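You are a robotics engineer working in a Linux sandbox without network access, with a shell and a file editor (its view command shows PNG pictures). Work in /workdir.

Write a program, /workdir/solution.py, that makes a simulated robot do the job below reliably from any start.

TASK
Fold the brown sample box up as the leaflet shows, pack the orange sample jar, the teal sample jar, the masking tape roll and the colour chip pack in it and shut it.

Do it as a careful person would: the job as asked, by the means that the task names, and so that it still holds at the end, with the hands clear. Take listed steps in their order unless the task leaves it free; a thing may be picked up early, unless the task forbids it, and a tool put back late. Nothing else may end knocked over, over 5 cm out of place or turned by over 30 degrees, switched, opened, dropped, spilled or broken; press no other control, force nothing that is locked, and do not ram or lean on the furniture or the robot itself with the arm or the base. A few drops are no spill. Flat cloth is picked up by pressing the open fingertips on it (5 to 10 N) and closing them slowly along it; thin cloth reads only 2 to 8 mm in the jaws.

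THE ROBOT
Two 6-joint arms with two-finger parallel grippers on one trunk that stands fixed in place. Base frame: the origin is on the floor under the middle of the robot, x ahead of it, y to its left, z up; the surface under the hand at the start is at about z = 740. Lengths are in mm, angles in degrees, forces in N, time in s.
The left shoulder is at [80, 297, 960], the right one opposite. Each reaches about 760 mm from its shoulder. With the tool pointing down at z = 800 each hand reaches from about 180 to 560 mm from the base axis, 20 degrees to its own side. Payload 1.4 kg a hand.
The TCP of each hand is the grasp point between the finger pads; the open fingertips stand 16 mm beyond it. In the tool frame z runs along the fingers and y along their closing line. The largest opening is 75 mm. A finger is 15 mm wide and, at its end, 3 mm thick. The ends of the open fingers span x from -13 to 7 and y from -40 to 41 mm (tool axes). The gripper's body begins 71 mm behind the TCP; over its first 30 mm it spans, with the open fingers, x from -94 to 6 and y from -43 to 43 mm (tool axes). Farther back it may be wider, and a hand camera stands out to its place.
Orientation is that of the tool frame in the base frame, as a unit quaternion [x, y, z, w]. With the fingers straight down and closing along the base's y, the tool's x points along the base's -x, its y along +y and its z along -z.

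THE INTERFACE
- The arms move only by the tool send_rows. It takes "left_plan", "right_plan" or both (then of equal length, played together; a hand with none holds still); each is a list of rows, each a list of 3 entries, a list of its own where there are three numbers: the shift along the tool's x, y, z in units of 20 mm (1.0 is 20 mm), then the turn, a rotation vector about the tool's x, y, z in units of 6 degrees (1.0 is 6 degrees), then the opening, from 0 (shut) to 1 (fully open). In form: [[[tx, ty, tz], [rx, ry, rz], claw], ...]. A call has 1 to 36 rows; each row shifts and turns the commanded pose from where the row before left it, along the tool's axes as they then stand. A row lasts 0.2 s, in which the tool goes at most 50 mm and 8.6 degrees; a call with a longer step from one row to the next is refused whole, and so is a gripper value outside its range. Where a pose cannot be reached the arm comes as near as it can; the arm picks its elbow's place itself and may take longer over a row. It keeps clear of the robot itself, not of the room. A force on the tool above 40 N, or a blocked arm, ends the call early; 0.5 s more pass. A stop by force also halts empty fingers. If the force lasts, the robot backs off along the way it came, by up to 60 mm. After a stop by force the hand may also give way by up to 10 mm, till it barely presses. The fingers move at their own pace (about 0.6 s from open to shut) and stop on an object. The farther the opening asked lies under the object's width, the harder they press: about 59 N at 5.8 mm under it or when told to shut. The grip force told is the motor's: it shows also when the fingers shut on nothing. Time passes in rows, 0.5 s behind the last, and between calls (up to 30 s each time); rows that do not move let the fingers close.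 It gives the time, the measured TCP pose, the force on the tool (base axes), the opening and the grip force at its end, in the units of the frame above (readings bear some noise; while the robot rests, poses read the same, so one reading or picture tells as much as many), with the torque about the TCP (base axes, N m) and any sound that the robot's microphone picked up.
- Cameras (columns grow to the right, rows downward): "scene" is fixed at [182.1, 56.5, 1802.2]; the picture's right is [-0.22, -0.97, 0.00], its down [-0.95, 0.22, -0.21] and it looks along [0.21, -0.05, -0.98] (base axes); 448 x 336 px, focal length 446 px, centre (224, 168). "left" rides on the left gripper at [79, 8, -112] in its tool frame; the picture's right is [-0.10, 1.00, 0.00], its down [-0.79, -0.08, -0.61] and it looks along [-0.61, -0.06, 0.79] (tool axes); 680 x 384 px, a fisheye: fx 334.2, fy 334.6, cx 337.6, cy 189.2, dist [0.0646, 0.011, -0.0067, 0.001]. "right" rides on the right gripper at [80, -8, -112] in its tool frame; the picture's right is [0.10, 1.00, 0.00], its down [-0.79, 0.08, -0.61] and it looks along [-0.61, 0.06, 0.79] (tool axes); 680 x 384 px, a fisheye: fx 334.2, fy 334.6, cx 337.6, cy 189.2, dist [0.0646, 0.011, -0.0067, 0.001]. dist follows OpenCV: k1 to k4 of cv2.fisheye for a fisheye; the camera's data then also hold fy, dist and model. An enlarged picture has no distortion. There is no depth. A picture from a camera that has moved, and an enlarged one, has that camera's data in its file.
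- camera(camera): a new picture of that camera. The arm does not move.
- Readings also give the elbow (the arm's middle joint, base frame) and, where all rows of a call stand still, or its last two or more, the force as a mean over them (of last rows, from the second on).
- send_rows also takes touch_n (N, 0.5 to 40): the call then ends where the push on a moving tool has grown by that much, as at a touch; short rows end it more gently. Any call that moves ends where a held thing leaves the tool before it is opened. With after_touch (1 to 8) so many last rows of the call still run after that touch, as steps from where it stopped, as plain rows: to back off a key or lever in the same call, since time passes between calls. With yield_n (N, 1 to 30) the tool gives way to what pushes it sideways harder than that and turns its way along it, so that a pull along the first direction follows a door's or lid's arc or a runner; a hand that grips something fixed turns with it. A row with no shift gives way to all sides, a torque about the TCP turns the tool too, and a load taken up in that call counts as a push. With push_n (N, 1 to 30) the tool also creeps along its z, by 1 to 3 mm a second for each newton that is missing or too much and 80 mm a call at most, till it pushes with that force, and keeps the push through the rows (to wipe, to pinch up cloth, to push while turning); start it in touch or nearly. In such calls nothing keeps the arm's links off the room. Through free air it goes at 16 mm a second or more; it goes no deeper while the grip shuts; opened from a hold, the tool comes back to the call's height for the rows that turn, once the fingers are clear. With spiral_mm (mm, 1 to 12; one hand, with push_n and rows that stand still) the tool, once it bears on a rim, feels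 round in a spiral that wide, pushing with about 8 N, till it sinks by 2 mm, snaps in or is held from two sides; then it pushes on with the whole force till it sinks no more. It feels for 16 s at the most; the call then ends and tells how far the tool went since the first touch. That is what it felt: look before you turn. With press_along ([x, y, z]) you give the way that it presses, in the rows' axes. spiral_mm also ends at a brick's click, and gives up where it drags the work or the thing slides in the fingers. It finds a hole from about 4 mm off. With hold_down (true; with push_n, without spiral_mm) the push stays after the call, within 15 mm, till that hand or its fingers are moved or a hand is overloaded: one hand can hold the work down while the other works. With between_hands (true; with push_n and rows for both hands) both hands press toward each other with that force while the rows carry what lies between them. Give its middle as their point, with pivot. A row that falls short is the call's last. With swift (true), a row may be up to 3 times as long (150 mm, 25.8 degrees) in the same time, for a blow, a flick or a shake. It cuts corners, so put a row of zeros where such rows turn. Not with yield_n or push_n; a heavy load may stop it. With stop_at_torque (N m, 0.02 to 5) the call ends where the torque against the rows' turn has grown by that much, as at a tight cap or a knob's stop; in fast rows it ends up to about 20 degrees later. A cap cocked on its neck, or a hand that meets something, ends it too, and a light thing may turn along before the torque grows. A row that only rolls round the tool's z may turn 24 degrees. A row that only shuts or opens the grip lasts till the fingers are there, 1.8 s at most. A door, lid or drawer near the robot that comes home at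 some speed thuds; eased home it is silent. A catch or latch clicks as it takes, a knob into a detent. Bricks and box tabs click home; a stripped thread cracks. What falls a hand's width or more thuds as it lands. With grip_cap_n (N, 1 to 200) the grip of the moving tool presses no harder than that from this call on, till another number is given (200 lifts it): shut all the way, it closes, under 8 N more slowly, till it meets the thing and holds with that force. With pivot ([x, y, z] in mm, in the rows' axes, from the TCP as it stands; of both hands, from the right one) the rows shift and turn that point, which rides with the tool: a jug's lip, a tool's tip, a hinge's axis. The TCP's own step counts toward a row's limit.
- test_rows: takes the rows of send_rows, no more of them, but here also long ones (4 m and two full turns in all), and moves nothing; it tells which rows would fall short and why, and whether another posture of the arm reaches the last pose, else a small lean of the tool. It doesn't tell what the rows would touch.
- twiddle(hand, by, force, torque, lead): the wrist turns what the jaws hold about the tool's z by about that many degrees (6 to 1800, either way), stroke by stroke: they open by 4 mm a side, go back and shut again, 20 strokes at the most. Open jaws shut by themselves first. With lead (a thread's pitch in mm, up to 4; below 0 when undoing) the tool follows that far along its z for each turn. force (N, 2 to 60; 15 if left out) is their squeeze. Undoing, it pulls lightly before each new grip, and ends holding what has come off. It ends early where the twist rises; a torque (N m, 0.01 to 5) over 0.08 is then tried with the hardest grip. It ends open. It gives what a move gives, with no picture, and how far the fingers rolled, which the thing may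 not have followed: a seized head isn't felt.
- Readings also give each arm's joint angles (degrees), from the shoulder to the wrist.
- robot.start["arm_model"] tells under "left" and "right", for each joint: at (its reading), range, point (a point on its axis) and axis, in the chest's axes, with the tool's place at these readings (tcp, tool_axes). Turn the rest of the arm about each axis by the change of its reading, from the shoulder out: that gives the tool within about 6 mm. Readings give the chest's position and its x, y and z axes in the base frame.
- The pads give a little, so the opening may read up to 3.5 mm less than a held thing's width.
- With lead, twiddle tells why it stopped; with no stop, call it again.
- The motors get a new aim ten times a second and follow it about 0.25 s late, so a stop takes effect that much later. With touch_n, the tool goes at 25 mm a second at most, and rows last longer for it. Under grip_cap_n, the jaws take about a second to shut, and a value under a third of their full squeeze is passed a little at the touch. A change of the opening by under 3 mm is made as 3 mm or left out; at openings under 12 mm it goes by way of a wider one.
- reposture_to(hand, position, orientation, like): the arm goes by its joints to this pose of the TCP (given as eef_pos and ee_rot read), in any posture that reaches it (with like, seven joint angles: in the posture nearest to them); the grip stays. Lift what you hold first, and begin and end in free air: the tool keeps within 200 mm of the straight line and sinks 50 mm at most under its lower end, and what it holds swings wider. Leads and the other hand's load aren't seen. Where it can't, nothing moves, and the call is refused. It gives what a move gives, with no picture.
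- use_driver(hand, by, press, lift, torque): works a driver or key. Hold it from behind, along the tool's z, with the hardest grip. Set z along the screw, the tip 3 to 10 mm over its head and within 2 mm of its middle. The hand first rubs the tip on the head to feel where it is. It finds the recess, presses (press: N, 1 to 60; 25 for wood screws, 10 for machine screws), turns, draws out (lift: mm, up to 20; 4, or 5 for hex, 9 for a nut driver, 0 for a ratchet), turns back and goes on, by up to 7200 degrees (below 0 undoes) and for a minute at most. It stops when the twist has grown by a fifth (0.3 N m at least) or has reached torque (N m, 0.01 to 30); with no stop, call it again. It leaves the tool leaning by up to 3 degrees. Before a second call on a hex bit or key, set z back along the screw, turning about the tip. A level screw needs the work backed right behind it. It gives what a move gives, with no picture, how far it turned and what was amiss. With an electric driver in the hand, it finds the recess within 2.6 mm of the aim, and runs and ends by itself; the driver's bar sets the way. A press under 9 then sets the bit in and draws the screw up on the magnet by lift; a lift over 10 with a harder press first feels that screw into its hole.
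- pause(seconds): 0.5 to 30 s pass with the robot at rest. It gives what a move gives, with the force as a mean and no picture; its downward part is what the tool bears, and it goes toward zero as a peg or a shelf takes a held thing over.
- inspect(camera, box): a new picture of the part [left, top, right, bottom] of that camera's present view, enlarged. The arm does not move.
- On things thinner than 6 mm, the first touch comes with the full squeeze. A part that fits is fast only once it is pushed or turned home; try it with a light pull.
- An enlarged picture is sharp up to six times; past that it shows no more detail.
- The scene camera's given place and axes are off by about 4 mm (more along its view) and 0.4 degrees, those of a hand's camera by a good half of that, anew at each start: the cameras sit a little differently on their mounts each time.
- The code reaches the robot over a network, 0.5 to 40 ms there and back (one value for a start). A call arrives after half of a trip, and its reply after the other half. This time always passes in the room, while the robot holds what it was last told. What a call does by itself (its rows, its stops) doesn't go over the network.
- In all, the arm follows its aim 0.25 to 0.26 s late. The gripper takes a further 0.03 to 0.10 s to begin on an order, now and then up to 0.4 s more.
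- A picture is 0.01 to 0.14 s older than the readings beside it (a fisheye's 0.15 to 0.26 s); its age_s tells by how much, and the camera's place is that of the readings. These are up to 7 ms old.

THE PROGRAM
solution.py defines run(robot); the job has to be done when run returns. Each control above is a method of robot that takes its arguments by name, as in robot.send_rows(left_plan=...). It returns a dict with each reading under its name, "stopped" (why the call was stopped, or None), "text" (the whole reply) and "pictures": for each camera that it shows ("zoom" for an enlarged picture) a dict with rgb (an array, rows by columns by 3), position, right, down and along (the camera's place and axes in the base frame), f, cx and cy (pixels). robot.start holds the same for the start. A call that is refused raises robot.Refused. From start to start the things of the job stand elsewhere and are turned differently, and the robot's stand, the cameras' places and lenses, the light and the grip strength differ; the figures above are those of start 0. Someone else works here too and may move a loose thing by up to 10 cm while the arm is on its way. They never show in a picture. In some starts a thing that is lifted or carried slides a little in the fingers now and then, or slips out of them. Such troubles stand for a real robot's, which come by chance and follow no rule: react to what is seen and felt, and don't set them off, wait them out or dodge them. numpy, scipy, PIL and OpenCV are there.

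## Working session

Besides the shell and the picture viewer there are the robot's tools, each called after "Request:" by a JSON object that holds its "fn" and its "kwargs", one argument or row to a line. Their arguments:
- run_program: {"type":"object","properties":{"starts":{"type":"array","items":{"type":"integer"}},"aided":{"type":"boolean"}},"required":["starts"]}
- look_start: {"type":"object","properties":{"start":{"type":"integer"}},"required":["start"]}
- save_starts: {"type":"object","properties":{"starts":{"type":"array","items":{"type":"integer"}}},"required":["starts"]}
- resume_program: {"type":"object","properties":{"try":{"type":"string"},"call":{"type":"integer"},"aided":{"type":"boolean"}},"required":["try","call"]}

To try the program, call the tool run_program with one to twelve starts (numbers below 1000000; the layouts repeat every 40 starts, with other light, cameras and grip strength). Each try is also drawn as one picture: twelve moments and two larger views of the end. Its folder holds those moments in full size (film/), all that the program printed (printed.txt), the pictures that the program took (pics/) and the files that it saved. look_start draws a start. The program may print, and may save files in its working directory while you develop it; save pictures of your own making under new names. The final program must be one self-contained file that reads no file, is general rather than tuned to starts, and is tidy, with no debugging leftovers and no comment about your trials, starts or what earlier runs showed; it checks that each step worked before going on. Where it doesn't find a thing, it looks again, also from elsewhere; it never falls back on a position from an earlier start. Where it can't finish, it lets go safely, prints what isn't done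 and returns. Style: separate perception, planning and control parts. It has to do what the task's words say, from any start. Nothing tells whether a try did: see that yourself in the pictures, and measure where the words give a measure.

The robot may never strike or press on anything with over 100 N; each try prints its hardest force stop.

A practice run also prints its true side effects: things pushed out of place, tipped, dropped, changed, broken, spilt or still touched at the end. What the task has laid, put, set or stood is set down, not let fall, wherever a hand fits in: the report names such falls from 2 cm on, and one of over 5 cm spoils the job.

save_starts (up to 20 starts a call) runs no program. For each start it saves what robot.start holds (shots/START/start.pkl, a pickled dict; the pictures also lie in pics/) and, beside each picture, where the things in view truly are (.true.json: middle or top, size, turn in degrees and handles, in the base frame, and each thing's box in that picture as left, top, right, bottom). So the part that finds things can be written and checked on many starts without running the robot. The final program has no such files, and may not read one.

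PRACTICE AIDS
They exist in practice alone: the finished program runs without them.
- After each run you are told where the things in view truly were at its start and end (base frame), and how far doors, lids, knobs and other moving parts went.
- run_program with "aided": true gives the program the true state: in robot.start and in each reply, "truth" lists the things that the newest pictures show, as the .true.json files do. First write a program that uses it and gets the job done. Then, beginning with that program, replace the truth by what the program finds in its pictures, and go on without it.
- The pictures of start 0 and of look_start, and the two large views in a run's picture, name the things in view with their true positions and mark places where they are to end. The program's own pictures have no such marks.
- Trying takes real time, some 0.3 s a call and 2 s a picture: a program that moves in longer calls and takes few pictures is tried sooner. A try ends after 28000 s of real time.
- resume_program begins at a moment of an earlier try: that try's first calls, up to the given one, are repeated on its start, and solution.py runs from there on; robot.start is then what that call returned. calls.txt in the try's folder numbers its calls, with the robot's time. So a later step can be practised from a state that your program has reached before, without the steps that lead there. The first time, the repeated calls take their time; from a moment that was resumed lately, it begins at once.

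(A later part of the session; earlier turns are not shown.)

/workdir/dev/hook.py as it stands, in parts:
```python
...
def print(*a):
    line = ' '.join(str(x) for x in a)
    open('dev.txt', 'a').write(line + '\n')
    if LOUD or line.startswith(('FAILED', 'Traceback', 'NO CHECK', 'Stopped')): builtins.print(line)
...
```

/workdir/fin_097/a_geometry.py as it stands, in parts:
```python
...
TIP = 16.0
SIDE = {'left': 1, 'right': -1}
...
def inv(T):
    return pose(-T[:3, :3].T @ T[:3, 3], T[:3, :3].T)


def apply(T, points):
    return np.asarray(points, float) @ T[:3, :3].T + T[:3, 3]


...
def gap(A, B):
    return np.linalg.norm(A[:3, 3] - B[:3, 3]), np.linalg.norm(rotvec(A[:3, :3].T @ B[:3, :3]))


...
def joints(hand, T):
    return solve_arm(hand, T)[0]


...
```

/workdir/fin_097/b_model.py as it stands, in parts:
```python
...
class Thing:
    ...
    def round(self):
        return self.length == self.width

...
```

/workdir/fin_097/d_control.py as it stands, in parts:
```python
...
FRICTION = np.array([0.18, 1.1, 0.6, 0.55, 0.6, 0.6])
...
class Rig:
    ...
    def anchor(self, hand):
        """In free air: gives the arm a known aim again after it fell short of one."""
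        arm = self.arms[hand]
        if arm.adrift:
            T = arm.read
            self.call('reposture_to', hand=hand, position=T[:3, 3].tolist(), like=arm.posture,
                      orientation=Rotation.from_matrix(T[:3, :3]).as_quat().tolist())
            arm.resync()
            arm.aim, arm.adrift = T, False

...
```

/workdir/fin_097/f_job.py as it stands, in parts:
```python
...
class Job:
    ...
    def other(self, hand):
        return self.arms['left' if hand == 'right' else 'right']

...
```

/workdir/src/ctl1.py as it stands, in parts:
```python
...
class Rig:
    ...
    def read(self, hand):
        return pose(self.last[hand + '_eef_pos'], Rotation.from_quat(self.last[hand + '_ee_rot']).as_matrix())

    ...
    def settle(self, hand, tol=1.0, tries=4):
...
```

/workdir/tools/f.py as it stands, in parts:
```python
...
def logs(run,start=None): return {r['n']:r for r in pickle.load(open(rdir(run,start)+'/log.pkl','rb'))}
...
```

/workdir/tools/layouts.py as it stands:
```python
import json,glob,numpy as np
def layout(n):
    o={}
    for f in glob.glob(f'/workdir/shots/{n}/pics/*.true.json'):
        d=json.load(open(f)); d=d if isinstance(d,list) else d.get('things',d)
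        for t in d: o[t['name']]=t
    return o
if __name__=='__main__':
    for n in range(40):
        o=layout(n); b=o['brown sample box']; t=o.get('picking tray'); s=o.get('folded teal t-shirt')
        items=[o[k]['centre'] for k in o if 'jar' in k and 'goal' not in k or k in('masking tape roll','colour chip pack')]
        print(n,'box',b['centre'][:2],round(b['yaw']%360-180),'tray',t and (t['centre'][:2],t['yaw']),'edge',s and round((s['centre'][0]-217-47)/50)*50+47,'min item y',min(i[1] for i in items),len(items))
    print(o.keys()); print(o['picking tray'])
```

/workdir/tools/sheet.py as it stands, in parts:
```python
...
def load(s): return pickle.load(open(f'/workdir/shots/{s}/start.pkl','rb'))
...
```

View /workdir/tmp/s130.png

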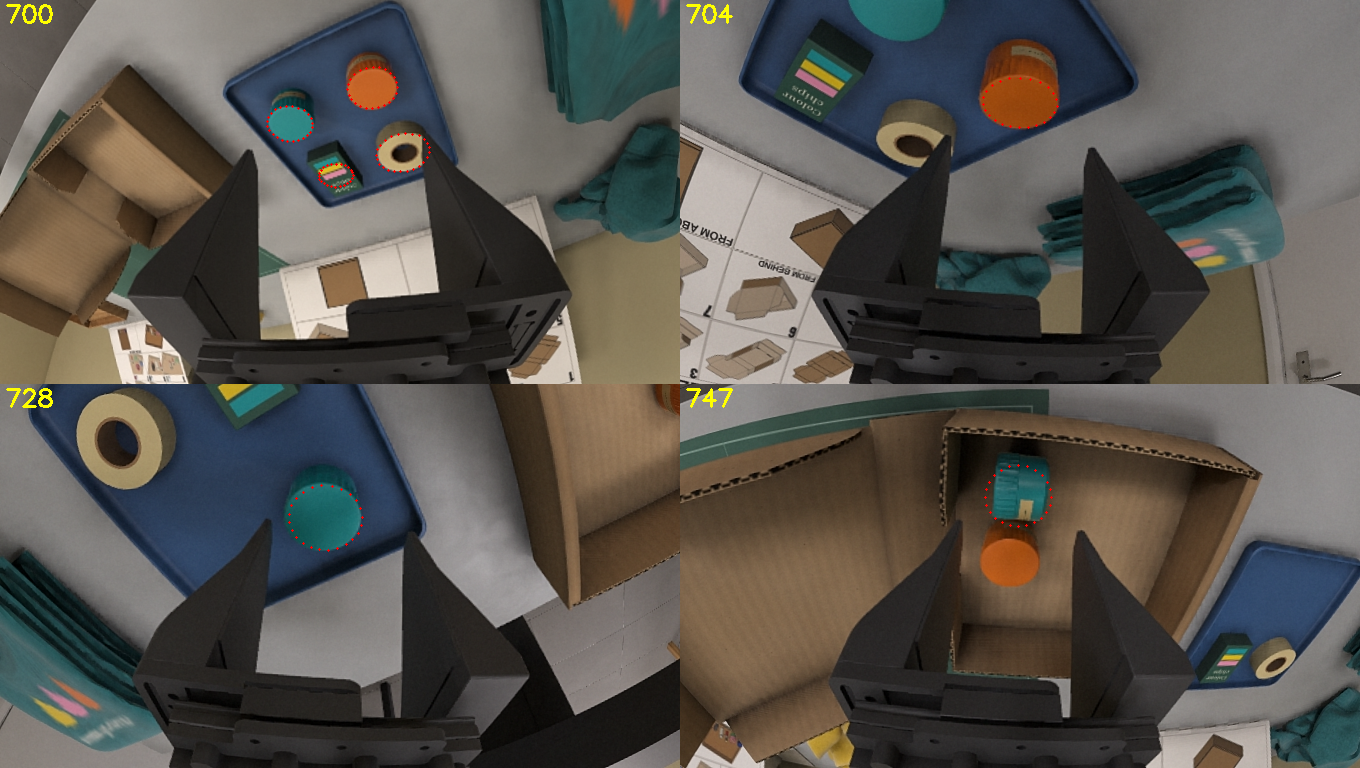

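```bash
cd /workdir && ls runs/097_start130/pics | wc -l; ls runs/097_start130/pics | sed -n '1,4p'; ls runs/097_start130; cat > tmp/pk.py <<'E'
exec(open('/workdir/tools/f.py').read())
for d in sorted(glob.glob('runs/09[57]_start*')):
    L=logs(d[5:8],d[9:]); lines=[l for l in open(d+'/dev.txt')]
    for i,line in enumerate(lines):
        m=re.match(r'(\d+)\s+did (\w+) rating (\S+) tilt (\d+) w (\S+)',line)
        if m and float(m[5])<42:
            t=[l for l in lines[:i] if ' thing ' in l][-1]
            if 'orange' not in t and 'teal' not in t: continue
            n=int(m[1]); h=m[2]; a=L[n-1]['arms'][h]; b=L[n]['arms'][h]; n0=int(t.split()[0]); c=L[n0+2]['arms'][h]
            e=lambda x: apply(inv(x['goal'])@x['at'],TIP*Z)-TIP*Z
            print(d[14:],t.split()[2][:4],t.split('[')[0].split()[-1],h[0],'tilt',m[4],'w',m[5],'dt %.1f'%(L[n]['t']-L[n-1]['t']),'first',e(c).round(),'pre',e(a).round(),'post',e(b).round(),'Fz %.0f'%a['force'][2])
E
python3 tmp/pk.py | sed 's/\. / /g; s/\.\]/]/g; s/  */ /g'
```

```text
254
000_left.json
000_left.png
000_right.json
000_right.png
calls.txt
ck_1007.3_478.pkl
ck_1239.9_592.pkl
ck_1240.9_593.pkl
ck_1305.3_630.pkl
ck_1306.3_631.pkl
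ck_1440.9_696.pkl
ck_163.6_79.pkl
ck_1631.0_797.pkl
ck_1789.5_872.pkl
ck_242.8_118.pkl
ck_459.6_210.pkl
ck_460.6_211.pkl
ck_491.5_229.pkl
ck_719.0_332.pkl
ck_933.9_441.pkl
dev.txt
film
film.png
fits.pkl
log.pkl
pics
printed.txt
solution.py
table.pkl
62 oran 0.99 l tilt 20 w 38.9 dt 2.2 first [ 1 2 -1] pre [-1 -0 -0] post [-2 0 -0] Fz -2
62 teal 0.99 l tilt 0 w 38.6 dt 2.1 first [-1 -2 -2] pre [-3 -2 -3] post [-2 -1 -2] Fz -0
64 oran 0.99 l tilt 26 w 38.8 dt 2.4 first [-1 1 -0] pre [-1 1 -0] post [0 1 2] Fz 2
64 teal 1.00 l tilt 32 w 38.5 dt 2.3 first [ 2 0 -0] pre [ 1 0 -1] post [ 1 0 -0] Fz 2
65 oran 0.77 r tilt 0 w 38.6 dt 2.3 first [ 3 1 -1] pre [1 0 1] post [1 0 1] Fz 0
65 teal 0.97 r tilt 0 w 38.3 dt 2.3 first [-1 -0 0] pre [-1 -0 0] post [-1 -0 1] Fz 2
67 oran 0.98 l tilt 20 w 38.9 dt 2.1 first [-0 -1 1] pre [-0 -1 1] post [-0 -0 2] Fz 2
67 teal 0.68 r tilt 0 w 38.5 dt 2.2 first [-1 0 -4] pre [-0 0 -1] post [-1 -1 -1] Fz 3
68 oran 1.00 l tilt 20 w 38.5 dt 2.3 first [3 2 1] pre [1 1 0] post [-1 0 0] Fz -2
68 teal 0.99 l tilt 0 w 38.5 dt 2.4 first [ 2 -0 0] pre [-0 -0 0] post [-1 1 0] Fz 1
69 oran 0.99 l tilt 38 w 38.8 dt 2.3 first [ 3 1 -1] pre [-0 -0 1] post [-1 1 1] Fz 2
69 teal 0.69 r tilt 10 w 38.5 dt 2.3 first [ 2 -5 -1] pre [ 1 1 -0] post [ 1 3 -1] Fz 3
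71 oran 0.98 l tilt 20 w 38.7 dt 2.4 first [ 2 1 -0] pre [ 1 1 -0] post [0 1 0] Fz 2
71 teal 0.76 r tilt 0 w 38.5 dt 2.4 first [-2 -2 -2] pre [ 0 -1 0] post [1 0 0] Fz 1
72 oran 0.99 l tilt 20 w 38.9 dt 2.1 first [ 1 0 -0] pre [ 1 0 -0] post [ 2 -0 0] Fz 3
72 teal 0.98 r tilt 0 w 38.5 dt 2.3 first [-1 3 -2] pre [-1 2 -1] post [-0 3 -1] Fz 3
74 oran 0.99 l tilt 20 w 38.6 dt 2.1 first [-1 -0 -2] pre [1 0 1] post [1 1 1] Fz -2
74 teal 1.00 l tilt 20 w 38.8 dt 2.3 first [-1 -2 -4] pre [0 2 3] post [-0 -3 -0] Fz -2
75 oran 0.99 r tilt 20 w 38.6 dt 2.5 first [-1 -2 -4] pre [-1 -1 -2] post [-2 -1 -2] Fz 6
75 teal 0.99 r tilt 0 w 38.6 dt 2.3 first [ 2 2 -2] pre [1 0 1] post [-0 2 1] Fz 2
76 oran 0.99 l tilt 20 w 38.8 dt 2.2 first [ 1 1 -0] pre [ 0 1 -0] post [-0 1 -0] Fz 0
76 teal 0.99 l tilt 0 w 38.8 dt 2.3 first [-0 1 -1] pre [-0 1 -1] post [1 1 1] Fz 2
79 oran 0.96 l tilt 20 w 38.7 dt 2.4 first [1 3 0] pre [ 0 -1 0] post [-2 -1 0] Fz 1
79 teal 0.99 l tilt 0 w 38.5 dt 2.4 first [-0 1 -0] pre [-0 1 -0] post [0 1 2] Fz 2Traceback (most recent call last):
  File "/workdir/tmp/pk.py", line 7, in <module>
    t=[l for l in lines[:i] if ' thing ' in l][-1]
      ~~~~~~~~~~~~~~~~~~~~~~~~~~~~~~~~~~~~~~~~^^^^
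IndexError: list index out of range
```

```bash
cd /workdir && python3 - <<'E'
exec(open('tools/f.py').read())
S=pickle.load(open('tmp/settle.pkl','rb'))
np.set_printoptions(precision=2,suppress=True,linewidth=200)
k=0
for x in S:
    g=[gap(T,x['goal'])[0] for T in x['at']]
    if x['wrench'].any() or 1<x['w']<4 or g[-1]<6.1: continue
    print(x['start'],x['hand'],x['n'],'gaps',np.round(g,1),'q',x['q'].round(),'w',x['w'])
    for r,a,F in zip(x['read'],x['aim'],x['F']):
        print('    trim',(a-x['q'])[:4],'err',(x['q']-r)[:4],'held',(a-r)[:4],'F',np.round(F))
    k+=1
    if k>7: break
E
```

```text
start68 left 1069 gaps [7.  6.2 6.5 6.2] q [ 27.  39. 122. -21.  56.  37.] w 59.8
    trim [ 0.18  1.1  -0.6  -0.55] err [ 1.1   0.55  0.25 -1.93] held [ 1.28  1.65 -0.35 -2.48] F [-4.  6.  7.]
    trim [ 1.28  1.65  0.51 -2.48] err [0.4  0.06 0.47 0.15] held [ 1.67  1.71  0.98 -2.34] F [0. 5. 8.]
    trim [1.67 0.85 0.98 0.47] err [0.1  0.17 0.35 0.62] held [1.77 1.02 1.33 1.09] F [2. 4. 6.]
    trim [1.77 1.02 1.33 1.09] err [0.09 0.15 0.17 1.02] held [1.87 1.17 1.5  2.11] F [3. 5. 8.]
start69 right 712 gaps [7.4 8.8 6.9 6.2] q [41. 81. 28. 32. 91.  4.] w 74.9
    trim [ 0.18  1.1   0.6  -0.55] err [ 0.03 -0.3   1.74 -0.69] held [ 0.21  0.8   2.34 -1.24] F [4. 3. 3.]
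    trim [ 0.11 -0.94  2.34 -1.24] err [ 0.06  1.31 -1.77  2.11] held [0.17 0.38 0.56 0.87] F [5. 4. 1.]
    trim [ 0.08  0.93 -0.51  0.87] err [ 0.07  1.35 -1.31  0.25] held [ 0.16  2.28 -1.82  1.13] F [-8. -6.  1.]
    trim [ 0.08  2.28 -1.82  1.13] err [-0.01  0.74 -0.17 -0.43] held [ 0.07  3.02 -1.99  0.7 ] F [-3. -4.  4.]
start69 right 733 gaps [8.6 6.3 6.  6.2] q [ 41.  87.  13.  61. 117.  55.] w 59.1
    trim [ 0.18 -1.35  4.3  -3.  ] err [ 0.27  5.6  -9.63  4.93] held [ 0.45  4.24 -5.33  1.92] F [-1. -2.  2.]
    trim [ 0.45 -0.57  4.3  -2.89] err [-0.04  3.76 -6.83  4.52] held [ 0.41  3.19 -2.53  1.63] F [-2. -3.  4.]
    trim [ 0.2  -0.23  4.3  -1.78] err [-0.06  3.78 -6.93  4.6 ] held [ 0.15  3.55 -2.63  2.82] F [2. 2. 5.]
    trim [ 0.07  0.09  4.3  -0.65] err [ 0.03  3.15 -5.65  3.97] held [ 0.1   3.24 -1.35  3.32] F [-1. -1.  4.]
start71 right 663 gaps [ 4.5  4.7 11.3  7.5] q [ 15.  66.  47.  68.  90. -66.] w 36.1
    trim [ 0.18  1.1   0.6  -0.55] err [-0.33 -0.34  1.3  -0.71] held [-0.15  0.76  1.9  -1.26] F [-1. -1.  2.]
    trim [-0.15 -0.94  1.9  -1.26] err [-0.17 -0.39 -0.13 -0.19] held [-0.32 -1.33  1.77 -1.46] F [ 3.  1. -0.]
    trim [-0.32 -1.33 -0.51 -1.46] err [ 0.1  -0.54  2.57 -0.28] held [-0.22 -1.87  2.06 -1.74] F [-1.  1. -2.]
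    trim [ 0.15 -1.87  2.06 -1.74] err [-0.23 -0.47 -0.74  0.59] held [-0.08 -2.34  1.32 -1.15] F [ 4.  2. -2.]
start74 right 104 gaps [5.1 5.2 6.7 7.4] q [ 15.  79.  27.  74.  89. -67.] w 68.0
    trim [ 0.07  0.47  0.6  -0.55] err [-0.01  1.93 -2.69  1.46] held [ 0.06  2.4  -2.09  0.91] F [-8. -2.  2.]
    trim [ 0.03  2.4  -2.09  0.91] err [-0.01  1.4  -1.62  0.83] held [ 0.02  3.8  -3.72  1.74] F [-6. -2.  3.]
    trim [ 0.01  3.8  -3.72  1.74] err [ 0.02 -1.38  4.16 -2.28] held [ 0.03  2.42  0.44 -0.54] F [-4.  0.  6.]
    trim [ 0.02 -0.93  0.51 -0.54] err [-0.02 -0.19  1.93 -0.98] held [-0.01 -1.12  2.44 -1.52] F [6. 2. 3.]
start75 right 119 gaps [4.3 3.2 2.7 7. ] q [ 15.  68.  43.  69.  91. -75.] w 35.7
    trim [ 0.18  1.1   0.6  -0.55] err [ 0.16 -0.66  0.42 -0.45] held [ 0.34  0.44  1.02 -1.  ] F [-7. -1.  2.]
    trim [ 0.34 -0.94  1.02 -1.  ] err [ 0.09 -0.68  0.69 -0.59] held [ 0.42 -1.62  1.72 -1.59] F [-1. -1. -1.]
    trim [ 0.42 -1.62  1.72 -1.59] err [-0.11 -0.7   0.8  -0.32] held [ 0.32 -2.32  2.51 -1.91] F [3. 0. 1.]
    trim [-0.15 -2.32  2.51 -1.91] err [ 0.21 -0.6  -0.33  0.4 ] held [ 0.05 -2.92  2.18 -1.51] F [11.  3. -2.]
start76 left 855 gaps [2.8 4.7 2.2 8.2] q [ 44.  67.  50.  60.  96. -89.] w 52.4
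    trim [-0.16  1.1   0.6  -0.55] err [-0.24  0.58 -0.75  0.32] held [-0.41  1.68 -0.15 -0.23] F [-0.  0.  2.]
    trim [-0.41  1.68 -0.51  0.47] err [-0.03  0.09 -1.01  0.53] held [-0.43  1.77 -1.52  0.99] F [-4.  5.  1.]
    trim [-0.22  1.77 -1.52  0.99] err [-0.13 -0.13 -0.15 -0.02] held [-0.34  1.64 -1.67  0.97] F [-6.  6.  1.]
    trim [-0.34 -0.93 -1.67  0.48] err [-0.09  0.04  1.29 -0.29] held [-0.44 -0.89 -0.38  0.2 ] F [-1.  2. -1.]
start120 right 181 gaps [ 3.   7.  10.4 14. ] q [ 42.  55.  68.  60.  87. -85.] w 35.9
    trim [ 0.18  1.1   0.6  -0.55] err [ 0.11 -1.22  2.8  -2.37] held [ 0.29 -0.12  3.4  -2.92] F [ 0. -0.  2.]
    trim [ 0.29 -0.93  3.4  -2.92] err [ 0.1  -1.15  0.58 -0.65] held [ 0.39 -2.08  3.98 -3.58] F [ 4.  2. -0.]
    trim [ 0.39 -2.08  3.98 -3.58] err [ 0.   -1.11 -0.3   0.3 ] held [ 0.4  -3.19  3.68 -3.28] F [ 5.  4. -1.]
    trim [ 0.2  -3.19 -0.51  0.47] err [ 0.12 -0.51  3.85 -2.97] held [ 0.32 -3.7   3.34 -2.5 ] F [ 0.  0. -1.]
```

```bash
cd /workdir && cat > tmp/h.py <<'E'
exec(open('/workdir/tools/f.py').read())
run,s,a,b=sys.argv[1],sys.argv[2],int(sys.argv[3]),int(sys.argv[4]); hand=sys.argv[5] if len(sys.argv)>5 else 'right'
L=logs(run,'start'+s); ns=sorted(L); prev=None
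for n,m in zip(ns,ns[1:]):
    x=L[n]['arms'][hand]; r=joints(hand,x['read'])
    if a<=n<=b and L[n]['control']!='pause':
        ja=np.array(eval(re.search(hand+r'_joint angles: (.*)',L[n]['text'])[1]))
        A=L[m]['arms'][hand]['aim']
        print(n,L[n]['control'][:5],'q',r.round()[:4],'held',(joints(hand,A)-r),'cart',A[:3,3]-x['read'][:3,3],'W%.0f'%np.linalg.norm(x['wrench'][:3]),'F',np.round(x['force']),[l[:50] for l in L[n]['text'].split('\n') if 'stopped' in l or 'reach' in l])
E
python3 tmp/h.py 097 120 122 184 | sed 's/\. / /g; s/\.\]/]/g; s/  */ /g'
```

```text
122 send_ q [-50 3 92 76] held [-0.2 0.6 -0.1 0.2 -0.9 -0.4] cart [ 1.4 0.5 -2.5] W0 F [-1 2 -1] []
123 send_ q [ 21 -3 137 27] held [ 0.3 -1.2 1 -0.9 0.7 0.7] cart [ 0 -0.2 1.3] W0 F [ 3 1 -0] []Traceback (most recent call last):
  File "/workdir/tmp/h.py", line 7, in <module>
    ja=np.array(eval(re.search(hand+r'_joint angles: (.*)',L[n]['text'])[1]))
                     ~~~~~~~~~~~~~~~~~~~~~~~~~~~~~~~~~~~~~~~~~~~~~~~~~~~^^^
TypeError: 'NoneType' object is not subscriptable
```

```bash
cd /workdir && sed -i "/ja=np/d; s/L\[n\]\['control'\]!='pause'/L[n]['control'] not in('pause','camera')/" tmp/h.py; python3 tmp/h.py 097 120 122 200 | sed 's/\. / /g; s/\.\]/]/g; s/  */ /g'
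```

```text
122 send_ q [-50 3 92 76] held [-0.2 0.6 -0.1 0.2 -0.9 -0.4] cart [ 1.4 0.5 -2.5] W0 F [-1 2 -1] []
123 send_ q [ 21 -3 137 27] held [ 0.3 -1.2 1 -0.9 0.7 0.7] cart [ 0 -0.2 1.3] W0 F [ 3 1 -0] []
127 send_ q [37 35 96 50] held [ 0.2 1.2 0.1 -0.3 -0.6 0.5] cart [-3.5 1.4 -7 ] W0 F [ 0 -0 1] []
130 send_ q [37 35 96 49] held [ 0.4 -0.9 0.7 -0.4 -0.5 0.7] cart [-3.1 3.7 3.2] W0 F [3 2 1] []
131 send_ q [ 37 41 101 39] held [ 0.2 1.5 0.2 -0.6 -0.6 0.6] cart [-5 -0.1 -9.3] W0 F [-0 -1 2] []
132 send_ q [ 37 42 101 38] held [ 0.1 1.3 -0.9 -0.2 -0.2 0.2] cart [ 1.2 2.9 -5.3] W0 F [-4 -3 1] []
133 send_ q [ 37 41 100 39] held [ 0.1 -1.1 -0.7 -0.1 0.4 -0 ] cart [7.3 4.8 8 ] W0 F [-1 -1 -1] []
134 send_ q [ 37 42 101 38] held [0 0 0 0 0 0] cart [0 0 0] W14 F [-0 -0 -1] ['stopped in row 3 (right hand): the force on the to']
135 send_ q [ 37 42 101 38] held [ 0 0 0 -0 0 0] cart [ 0 0 -0.1] W0 F [ 1 0 -0] []
136 send_ q [ 37 42 101 38] held [ 0 0 0 -0.1 -0.2 0 ] cart [-0.3 0.9 -0.3] W0 F [ 1 -1 0] []
137 send_ q [37 34 96 50] held [ 0.1 -1.5 -0.5 0.7 -0.2 0.1] cart [ 2.2 2.9 11.2] W0 F [-1 -0 -2] []
138 repos q [37 34 96 51] held [ 0.1 -0 -0.1 -0.4 0 0.1] cart [1.4 1.5 0 ] W0 F [0 0 0] []
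139 send_ q [ 4 43 75 79] held [-0.2 1.2 -0.9 0.6 -0.7 -0.5] cart [ 0.1 1.1 -3.9] W0 F [-6 1 -1] []
142 send_ q [42 59 64 61] held [ 0 0.7 0.2 -0.8 0.9 0.7] cart [ 0.6 -2.3 -6.3] W0 F [ 0 -0 1] []
145 send_ q [42 59 62 62] held [-0.4 1.4 -0.4 0.3 -0.5 0.1] cart [-1.7 -3.4 -9.1] W0 F [-4 -4 2] []
146 send_ q [42 61 63 59] held [-0.2 1.4 0.5 -0.4 -0.4 0.1] cart [ -4.5 -5 -13.5] W0 F [-1 -0 2] []
147 send_ q [42 61 63 59] held [-0.3 1.4 0.1 0.4 -0.2 -0.1] cart [ -4.3 -6.5 -10.9] W0 F [-2 -1 1] []
148 send_ q [42 61 63 59] held [-0.2 0.6 -0.6 0.3 -0.1 0.6] cart [ 0.6 -1.5 -2.6] W0 F [2 1 1] []
149 send_ q [42 62 63 59] held [-0.2 5.6 3.1 -2.3 -3.8 -0.3] cart [-30.4 -13.8 -56 ] W19 F [-4 -2 17] []
150 send_ q [42 62 63 60] held [-0.1 7.2 3.8 0.5 -5.1 0.8] cart [-51.6 -26.8 -66.5] W19 F [-4 -2 20] []
151 send_ q [42 62 62 60] held [-0 6.9 4.4 0.4 -5 0.6] cart [-53.1 -27.9 -66.2] W19 F [ 1 1 19] []
152 send_ q [ 46 37 129 -25] held [ 0 8.3 4.8 15.1 -6 5 ] cart [-105.6 -82.2 -97.9] W25 F [-2 -1 29] []
154 send_ q [42 54 64 62] held [-0.4 2 -2 1.3 -0.7 -0.4] cart [ 0.9 -1.6 -7.9] W0 F [-6 -5 -0] []
155 send_ q [ 22 -4 138 27] held [-0.3 -0.8 0.8 -0.9 0.5 0.5] cart [ 1.1 -2.1 0.3] W0 F [4 2 0] []
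158 send_ q [41 57 63 63] held [ 0.1 1 0.2 -0.5 -0.5 -0.5] cart [-3 0.8 -9.3] W0 F [0 0 2] []
161 send_ q [41 57 62 64] held [ 0.2 1.3 -1.1 0.7 -0.7 -0.6] cart [-2.7 2.6 -5.9] W0 F [-5 -5 -0] []
162 send_ q [42 60 65 58] held [ 0.2 1.4 0.2 -0.2 -0.7 -0.3] cart [ -6.3 -1.1 -12.3] W0 F [-0 -1 2] []
163 send_ q [42 61 65 58] held [-0.1 5.7 2.4 -2.5 -3.5 -0.3] cart [-27.1 -10.8 -54.7] W19 F [-1 -1 17] []
164 send_ q [42 61 65 58] held [-0 6.9 2.4 -0.9 -4.3 0.2] cart [-38.3 -17.3 -62 ] W19 F [-1 -1 20] []
165 send_ q [42 61 65 58] held [-0 6.8 2.6 -0.9 -4.1 0 ] cart [-38.4 -17.8 -62.1] W19 F [ 1 0 19] []
166 send_ q [ 44 39 109 8] held [ 0 5.1 4 4.2 -4 2.4] cart [-56.8 -37.8 -59.5] W16 F [-1 0 20] []
167 send_ q [ 45 31 119 5] held [ 0.4 -0.7 1.5 0.6 -0.9 1.3] cart [-11.6 -3.8 -4 ] W3 F [3 3 0] []
168 send_ q [ 49 42 148 -65] held [ 0.5 4.5 1.4 -2 -0.5 0.2] cart [-16.2 -11.6 -27.4] W4 F [ 1 -1 10] []
170 send_ q [42 50 75 54] held [-0.4 0.5 2.6 -0.3 -2.1 -0.3] cart [-13.7 -8.5 -15.2] W2 F [-4 -2 3] []
171 send_ q [42 51 75 56] held [-0.3 -0.5 2.4 -2.2 -0.5 0.1] cart [-2.4 -3.5 -6.6] W2 F [-1 -1 1] []
172 send_ q [42 48 70 64] held [-0.2 -3.5 3.6 -1.8 -0.1 0.2] cart [-2.2 -4.2 10.7] W0 F [-0 0 -1] []
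173 send_ q [21 42 80 71] held [-0.5 -3.8 4.1 -2.4 0.3 0.1] cart [-3.6 -5.3 6.5] W0 F [ 6 2 -0] []
177 send_ q [42 53 61 70] held [ 0.5 -0.9 4.5 -3.4 -0 -0.2] cart [ -7.1 -1.2 -12.1] W0 F [-0 0 1] []
180 send_ q [42 54 59 72] held [ 0.1 -1 2.9 -2.3 -0.4 -0.4] cart [-3.1 0.1 -4.9] W0 F [-6 -5 -0] []
181 send_ q [42 56 65 63] held [ 0.3 -0.1 3.4 -2.9 -0.4 -0 ] cart [ -7 -1.7 -13.3] W0 F [ 0 -0 2] []
182 send_ q [42 56 67 61] held [ 0.4 -2.1 4 -3.6 0.6 0.6] cart [-2.2 0.1 -0.2] W0 F [ 4 2 -0] []
183 send_ q [42 56 68 60] held [ 0.4 -3.2 3.7 -3.3 0.4 0.2] cart [0.5 3.2 9.4] W0 F [ 5 4 -1] []
184 send_ q [42 55 64 63] held [ 0.3 -3.7 3.3 -2.5 0.6 0.2] cart [ 1.1 2.3 15.1] W0 F [ 0 0 -1] []
185 send_ q [42 55 64 64] held [ 0.3 -3.6 3.3 -3.2 0.5 0 ] cart [ 3.7 4.4 14.4] W0 F [0 0 0] []
186 send_ q [23 61 54 69] held [-1.1 0.6 3.2 -3.2 -0.3 0.3] cart [ -2 -10 -18.4] W0 F [-7 -1 4] []
187 send_ q [22 60 55 68] held [-1.4 -0.7 5.6 -5.7 -0.2 -0.7] cart [ 0.6 -11.9 -18.6] W0 F [4 5 8] []
188 send_ q [22 59 57 66] held [-1.7 1.9 6.3 -6.8 -0.3 -0.8] cart [ -6.8 -16.8 -42.2] W0 F [ 4 6 15] []
189 send_ q [22 59 58 66] held [-2 3.4 6.1 -7.2 -0.7 -0.6] cart [ -9.3 -19 -52.5] W0 F [-2 4 17] []
190 send_ q [21 63 60 63] held [0 0 0 0 0 0] cart [0 0 0] W0 F [1 0 2] ['stopped in row 1 (right hand): the force on the to']
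191 send_ q [21 63 60 63] held [-0 0 -0 0 0 -0] cart [ 0.1 0 -0.1] W0 F [-1 1 1] []
192 send_ q [21 63 60 65] held [-0.1 0.2 -0.1 -1.9 0.3 -0.1] cart [ 8.3 0.8 -1.9] W0 F [-1 0 2] []
193 send_ q [21 60 51 75] held [-0.3 -2 -0.6 0.9 0.3 -0.4] cart [ 4.6 -1.8 18.1] W0 F [-1 0 -3] []
194 repos q [21 60 51 75] held [-0.1 0.2 -0.4 0.1 0.1 -0 ] cart [ 1.5 -0.8 0.5] W0 F [ 4 1 -0] []
195 send_ q [ 5 45 72 81] held [-0.2 -1.5 0.3 0.4 -0.7 -0.7] cart [0 1.1 9.3] W0 F [ 7 -0 -1] []
198 send_ q [-11 7 126 37] held [-0.2 -1 0.3 -0.4 -0.7 0.7] cart [1.3 0.8 4 ] W0 F [ 4 -2 1] []
```

```bash
cd /workdir && cat > tmp/dr.py <<'E'
exec(open('/workdir/tools/f.py').read())
np.set_printoptions(precision=2,suppress=True,linewidth=200)
H=[]; other=[]
for d in sorted(glob.glob('runs/09[57]_start*')):
    L=logs(d[5:8],d[9:]); ns=sorted(L)
    for p,n,m in zip(ns,ns[1:],ns[2:]):
        if L[n]['control']=='reposture_to':
            for h in SIDE:
                if L[n]['arms'][h]['wrench'].any(): other.append((d[9:],n,h,L[p]['arms'][h]['force'],L[n]['arms'][h]['force'],L[m]['arms'][h]['force']))
        if L[n]['control']=='pause' and m==n+2:
            for h in SIDE:
                x=L[n]['arms'][h]
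                if x['wrench'].any() or np.allclose(L[ns[max(ns.index(p)-1,0)]]['arms'][h]['goal'],x['goal']): continue
                r=joints(h,x['read']); H.append((d[9:],n,h,joints(h,x['aim'])-r,r))
A=np.array([h[3] for h in H]); print(len(A))
for q in (50,90,99,99.7,100): print(q,np.percentile(abs(A),q,axis=0))
for h in H:
    if np.any(abs(h[3])>[0.75,2.3,1.7,1.5,1.3,1.3]): print(*h[:4],h[4].round())
print(other[:6])
L=logs('097','start120')
for n in (167,168,170): print([l for l in L[n]['text'].split('\n') if not l.startswith(('left','chest','right_'))])
E
python3 tmp/dr.py | cut -c1-330 | head -60
```

```text
0Traceback (most recent call last):
  File "/workdir/tmp/dr.py", line 16, in <module>
    for q in (50,90,99,99.7,100): print(q,np.percentile(abs(A),q,axis=0))
                                          ~~~~~~~~~~~~~^^^^^^^^^^^^^^^^^
    return _quantile_unchecked(
        a, q, axis, out, overwrite_input, method, keepdims, weights)
    return _ureduce(a,
                    func=_quantile_ureduce_func,
    ...<5 lines>...
                    overwrite_input=overwrite_input,
                    method=method)
    r = func(a, **kwargs)
    result = _quantile(arr,
                       quantiles=q,
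    ...<2 lines>...
                       out=out,
                       weights=wgt)
    slices_having_nans = np.isnan(arr[-1, ...])
                                  ~~~^^^^^^^^^
IndexError: index -1 is out of bounds for axis 0 with size 0
```

```bash
cd /workdir && sed -i "s/and m==n+2/and L[m]['control']=='camera'/" tmp/dr.py; python3 tmp/dr.py | cut -c1-330 | sed 's/\. / /g; s/\.\]/]/g; s/  */ /g' | head -70
```

```text
3123
50 [0.22 0.97 0.61 0.59 0.6 0.56]
90 [0.49 1.51 1.21 1.05 0.9 0.86]
99 [0.83 2.1 2.31 1.97 1.16 1.18]
99.7 [1.07 2.39 3.06 2.5 1.27 1.36]
100 [3.02 3.72 4.8 4.03 3.1 1.91]
start62 403 left [ 0.36 0.94 0.81 -1.57 0.61 0.45] [ 39 22 130 -25 88 60]
start62 738 left [ 0.11 1.93 -3.44 2.79 0.05 0.28] [ 54 70 28 67 104 41]
start64 1005 right [-1 -1.08 0.37 -0.54 0.2 -0.09] [ 15 18 112 47 89 -0]
start64 1041 right [-0.85 -1.1 0.49 -0.49 0.41 0.13] [ 16 17 115 46 88 -0]
start64 1132 right [-1.11 -0.78 0.19 -0.45 -0.54 0.01] [ 5 13 119 45 88 -0]
start64 1190 right [-1.5 -0.13 0.37 -0.34 -1.12 -1.6 ] [ 4 -19 124 64 68 24]
start64 1193 right [-0.94 0.89 -0.41 -0.3 0.52 -1.26] [-27 -7 112 77 68 -82]
start65 15 right [-0.15 1.55 -1.98 1.21 -0.53 -0.12] [-10 47 71 75 88 -1]
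start65 41 right [ 0.26 1.43 -1.71 0.89 0.4 0.53] [21 40 80 71 89 87]
start65 503 right [ 0.22 1.79 -2.32 1.28 -0.89 -0.11] [ 6 44 72 74 69 -107]
start65 597 right [ 0.82 -0.48 0.19 -0.62 0.73 1.09] [ -8 -7 141 30 89 -0]
start65 657 right [ 0.07 -1.03 -1.72 1.08 -0.16 -0.02] [ 17 45 76 64 88 -28]
start65 755 right [-0.15 1.31 0.21 -0.34 -1.35 0.05] [-59 36 103 69 32 -40]
start65 774 right [ 0.83 -0.91 0.91 -0.56 0.81 1.09] [ 16 -13 116 67 89 -0]
start65 893 right [ 0.86 -0.31 0.65 -0.56 -0.22 0.28] [-10 -49 154 45 74 -67]
start65 1022 right [ 0.39 1.04 -1.03 -0.05 -1.43 0.25] [-48 44 89 70 31 -34]
start65 1034 left [ 0.35 1.9 -1.72 1.17 0.48 0.6 ] [36 54 64 32 80 30]
start65 1037 left [ 1.62 1.04 -1.43 -1.38 -0.74 0.74] [37 58 60 36 82 32]
start65 1040 left [ 2.79 0.55 -2.7 -3.14 -2.41 0.68] [38 61 54 42 84 34]
start65 1046 left [ 3.02 -0.13 -2.19 -4.03 -3.1 0.83] [40 65 41 51 86 36]
start65 1257 left [ 0.82 1.21 -0.99 0.13 -0.17 0.55] [37 57 60 33 82 35]
start65 1260 left [ 2.01 0.7 -1.34 -2.93 -1.48 0.74] [38 61 54 39 85 36]
start65 1263 left [ 2.78 -0.58 -2.41 -3.71 -3.05 1.45] [40 66 45 46 87 37]
start65 1287 right [-0.21 1.4 -2.52 1.97 -0.69 0.5 ] [30 30 71 72 90 96]
start67 57 left [ 0.5 1.73 -1.75 0.95 -1.04 -0.5 ] [ 27 63 44 75 53 -28]
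start67 251 right [ 0.75 0.41 0.53 -0.56 -0.38 -0.27] [ 44 12 129 34 94 -56]
start67 387 right [ 0.46 0.64 1.82 -1.37 0.27 0.73] [-10 40 86 53 81 -2]
start67 404 left [-0.04 1.92 -2.58 1.28 0.71 0.8 ] [ 68 65 35 56 108 51]
start67 543 right [-0.96 -0.4 0.72 -1.33 -0.79 -0.12] [ 5 -1 133 36 75 -54]
start67 742 left [ 0.06 0.88 1.57 -1.51 0.68 0.66] [ 58 62 42 57 82 -24]
start67 756 right [-0.06 -1.21 1.92 -1.47 0.43 -0.42] [ 52 68 37 75 91 -66]
start67 785 left [ 0.09 0 2.25 -1.45 0.61 -0.47] [ 57 66 34 79 89 -88]
start67 795 left [ 0.22 -3.35 3.24 -1.66 0.17 0.13] [ 55 77 14 90 89 -90]
start67 817 left [-0.05 -2.92 1.63 -0.72 -0.09 -0.18] [53 64 40 76 89 49]
start67 910 right [ 0.85 0.64 1.18 -1.46 0.83 1.12] [ 33 -27 150 21 99 102]
start68 32 right [-0.05 1.58 -2.08 1.55 0.97 0.68] [ 57 37 93 70 122 35]
start68 55 left [ 0.26 1.4 -1.73 0.14 0.54 0.76] [56 30 81 57 90 1]
start68 545 left [ 0.16 1 0.03 -1.59 0.63 0.85] [65 52 64 26 91 49]
start68 633 left [ 0.27 1.52 0.28 -1.56 -0.58 0.68] [ 35 19 135 -28 75 53]
start68 693 left [-0.15 1.89 -1.79 -0.76 0.41 0.35] [65 52 64 26 91 50]
start69 119 right [ 0.35 0.49 1.86 -1.4 0.56 -0.54] [ 14 60 47 74 91 -89]
start69 259 right [ 0.76 -0.7 0.16 -0.4 0.78 1.15] [ 23 9 123 37 108 61]
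start69 262 right [ 0.77 -1.16 0.88 -0.64 0.78 1.19] [ 23 9 124 37 108 62]
start69 307 left [ 0.15 1.89 -2.01 0.11 0.88 0.7 ] [ 68 55 55 50 108 56]
start69 435 right [-0.29 -0.75 2.06 -1.6 0.36 0.86] [-30 71 37 75 92 67]
start69 577 right [-0.75 -1.21 0.61 -0.58 -0.72 -1.14] [-34 12 120 36 74 -50]
start69 697 left [ 0.18 1.59 -2.16 0.66 0.58 0.72] [32 40 68 76 90 4]
start69 709 right [ 0.23 -1.45 1.14 -1.56 0.85 0.71] [40 72 37 35 90 2]
start71 247 right [ 0.19 1.39 -1.98 1.49 -0.84 -0.42] [-23 43 82 73 79 29]
start71 660 right [-0.24 0.2 2.54 -1.54 0.67 -0.95] [ 15 65 38 78 90 -65]
start71 695 left [ 0.02 0.82 -3.51 2.47 0.31 -0.09] [ 57 72 21 77 73 -50]
start71 699 right [-0.21 0.16 1.92 -1.12 0.54 -0.86] [ 54 65 41 74 91 -67]
start71 708 right [-0.78 0.38 1.35 -0.98 -0.64 -0.22] [ 25 16 120 44 91 37]
start74 101 right [ 0.11 2.57 -3.29 1.53 -0.6 -0.57] [ 15 69 41 69 89 -66]
start74 659 left [-0.07 1.83 -2 -0.17 0.29 0.1 ] [56 58 48 49 92 43]
start74 752 left [ 0.03 -0.83 -2.31 1.35 0.07 0.22] [ 51 66 36 60 81 -32]
start75 116 right [ 0.17 -0.1 3.09 -2.07 -0.39 -0.81] [ 14 65 37 77 91 -75]
start75 219 right [ 0.78 0.53 0.84 -0.8 -0.17 -0.14] [ 42 16 123 39 91 -71]
start75 360 left [ 0.13 1.05 0.85 -1.61 -0.65 0.48] [ 39 27 121 -21 80 57]
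start76 341 right [-0.79 -1.06 0.93 -1.01 -0.74 -1.15] [ 13 3 130 26 92 6]
start76 737 right [-0.14 0.29 2.37 -2.03 -0.81 0.73] [-30 68 48 65 31 -16]
start76 959 right [-0.44 1.44 0.52 -0.66 -1.17 -1.4 ] [ -36 -8 159 18 41 -105]
start79 72 right [ 0.75 -1.33 1.04 -0.68 0.97 1.13] [ 5 -5 139 27 91 1]
start79 795 left [-0.08 -0.58 -2.43 1.34 -0.15 -0.18] [ 55 64 39 67 105 40]
```

```bash
cd /workdir && python3 tmp/dr.py | tail -4 | cut -c1-700
```

```text
[('start62', 434, 'left', [-3.2, 4.9, 5.2], [-3.3, 4.8, 6.3], [-3.5, 4.6, 5.3]), ('start64', 623, 'left', [1.0, -3.0, 5.3], [1.7, -2.4, 4.3], [1.5, -2.5, 4.2]), ('start65', 392, 'left', [-2.9, 5.3, 8.9], [-2.6, 5.4, 8.6], [-3.6, 4.8, 9.2]), ('start67', 471, 'left', [0.6, -2.5, 5.3], [2.4, -3.0, 5.1], [2.0, -2.3, 5.1]), ('start68', 730, 'left', [-0.5, 1.7, 4.8], [-0.8, 1.0, 3.5], [-0.4, 1.9, 4.8]), ('start69', 393, 'left', [0.7, -1.9, 6.4], [0.1, -0.9, 6.1], [1.4, -1.4, 4.5])]
['t: 350.1', "right joints allow a turn about the tool's z of: [210.0, -30.0]", 'stops so far: 1, the hardest at 40 N']
['t: 352.4', "right joints allow a turn about the tool's z of: [210.0, 0.0]", 'stops so far: 1, the hardest at 40 N']
['t: 365.9', "right joints allow a turn about the tool's z of: [210.0, -30.0]", 'stops so far: 1, the hardest at 40 N']
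```

```bash
cd /workdir && python3 - <<'E'
exec(open('tools/f.py').read())
S=pickle.load(open('tmp/settle.pkl','rb'))
np.set_printoptions(precision=2,suppress=True,linewidth=200)
R=[[] for _ in range(6)]
for x in S:
    if x['wrench'].any() or 1<x['w']<4 or x['q'][2]<25: continue
    for i in range(len(x['read'])-1):
        h=x['aim'][i]-x['read'][i]; e=x['q']-x['read'][i]; d=x['read'][i+1]-x['read'][i]; h2=x['aim'][i+1]-x['read'][i+1]
        for j in range(6):
            if abs(e[j])>0.08:
                w=np.sign(e[j]); R[j].append((w*h[j],w*e[j],w*d[j],w*h2[j],x['q'][2]))
for j in range(1,4):
    A=np.array(R[j]); print('joint',j+1,'F',FRICTION[j])
    for lo,hi in ((-9,-2),(-2,-1.5),(-1.5,-1),(-1,-0.6),(-0.6,0),(0,0.6),(0.6,1),(1,1.5),(1.5,2),(2,9)):
        m=(A[:,0]>=lo)&(A[:,0]<hi); mv=m&(A[:,2]>0.12)
        if m.sum(): print('  held %4.1f..%4.1f n %3d moved %3d  err before %.2f after mean %5.2f rms %.2f'%(lo,hi,m.sum(),mv.sum(),A[m,1].mean(),(A[m,1]-A[m,2]).mean(),np.sqrt(((A[m,1]-A[m,2])**2).mean())),' new held (moved) %.2f +- %.2f'%(A[mv,3].mean(),A[mv,3].std()) if mv.any() else '')
E
```

```text
joint 2 F 1.1
  held -9.0..-2.0 n  10 moved   7  err before 0.50 after mean -0.21 rms 0.43  new held (moved) 0.60 +- 0.38
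  held -2.0..-1.5 n  27 moved  21  err before 0.21 after mean  0.04 rms 0.16  new held (moved) 0.93 +- 0.12
  held -1.5..-1.0 n 143 moved  78  err before 0.23 after mean  0.10 rms 0.20  new held (moved) 0.95 +- 0.12
  held -1.0..-0.6 n 298 moved 164  err before 0.26 after mean  0.08 rms 0.22  new held (moved) 0.92 +- 0.21
  held -0.6.. 0.0 n  81 moved  63  err before 0.50 after mean  0.23 rms 0.35  new held (moved) 1.11 +- 0.27
  held  0.0.. 0.6 n  15 moved   6  err before 0.56 after mean  0.27 rms 0.54  new held (moved) 1.10 +- 0.43
  held  0.6.. 1.0 n  31 moved   8  err before 0.27 after mean  0.10 rms 0.20  new held (moved) 0.89 +- 0.07
  held  1.0.. 1.5 n 506 moved 312  err before 0.23 after mean -0.00 rms 0.20  new held (moved) 1.21 +- 0.21
  held  1.5.. 2.0 n 253 moved 201  err before 0.47 after mean  0.05 rms 0.29  new held (moved) 1.68 +- 0.31
  held  2.0.. 9.0 n  90 moved  65  err before 0.55 after mean  0.13 rms 0.44  new held (moved) 2.46 +- 0.47
joint 3 F 0.6
  held -9.0..-2.0 n   5 moved   5  err before 0.33 after mean -1.94 rms 2.37  new held (moved) -1.43 +- 1.36
  held -2.0..-1.5 n  10 moved  10  err before 0.27 after mean -1.02 rms 1.22  new held (moved) -0.51 +- 0.65
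  held -1.5..-1.0 n  26 moved  24  err before 0.65 after mean -0.40 rms 0.52  new held (moved) 0.06 +- 0.28
  held -1.0..-0.6 n  65 moved  46  err before 0.32 after mean  0.00 rms 0.40  new held (moved) 0.38 +- 0.34
  held -0.6.. 0.0 n 534 moved 239  err before 0.30 after mean  0.17 rms 0.31  new held (moved) 0.53 +- 0.24
  held  0.0.. 0.6 n 156 moved  70  err before 0.62 after mean  0.41 rms 0.57  new held (moved) 0.77 +- 0.46
  held  0.6.. 1.0 n 473 moved 309  err before 0.26 after mean -0.03 rms 0.31  new held (moved) 0.66 +- 0.30
  held  1.0.. 1.5 n 242 moved 213  err before 0.56 after mean -0.05 rms 0.42  new held (moved) 1.09 +- 0.39
  held  1.5.. 2.0 n  62 moved  58  err before 0.91 after mean -0.03 rms 0.47  new held (moved) 1.59 +- 0.49
  held  2.0.. 9.0 n  34 moved  33  err before 1.24 after mean -0.45 rms 1.12  new held (moved) 1.99 +- 1.01
joint 4 F 0.55
  held -9.0..-2.0 n   9 moved   8  err before 0.25 after mean -1.60 rms 1.85  new held (moved) -1.41 +- 0.52
  held -2.0..-1.5 n   5 moved   2  err before 0.42 after mean  0.03 rms 0.83  new held (moved) -0.35 +- 0.59
  held -1.5..-1.0 n  28 moved  15  err before 0.32 after mean  0.11 rms 0.54  new held (moved) 0.25 +- 0.27
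  held -1.0..-0.6 n  81 moved  62  err before 0.50 after mean -0.02 rms 0.37  new held (moved) 0.31 +- 0.26
  held -0.6.. 0.0 n 447 moved 275  err before 0.30 after mean  0.08 rms 0.28  new held (moved) 0.43 +- 0.26
  held  0.0.. 0.6 n 117 moved  75  err before 0.44 after mean  0.12 rms 0.34  new held (moved) 0.51 +- 0.33
  held  0.6.. 1.0 n 508 moved 414  err before 0.28 after mean -0.12 rms 0.31  new held (moved) 0.61 +- 0.29
  held  1.0.. 1.5 n 268 moved 244  err before 0.60 after mean -0.15 rms 0.45  new held (moved) 0.98 +- 0.40
  held  1.5.. 2.0 n  50 moved  44  err before 0.85 after mean -0.16 rms 0.65  new held (moved) 1.44 +- 0.67
  held  2.0.. 9.0 n  48 moved  41  err before 1.20 after mean  0.17 rms 0.81  new held (moved) 2.55 +- 1.08
```

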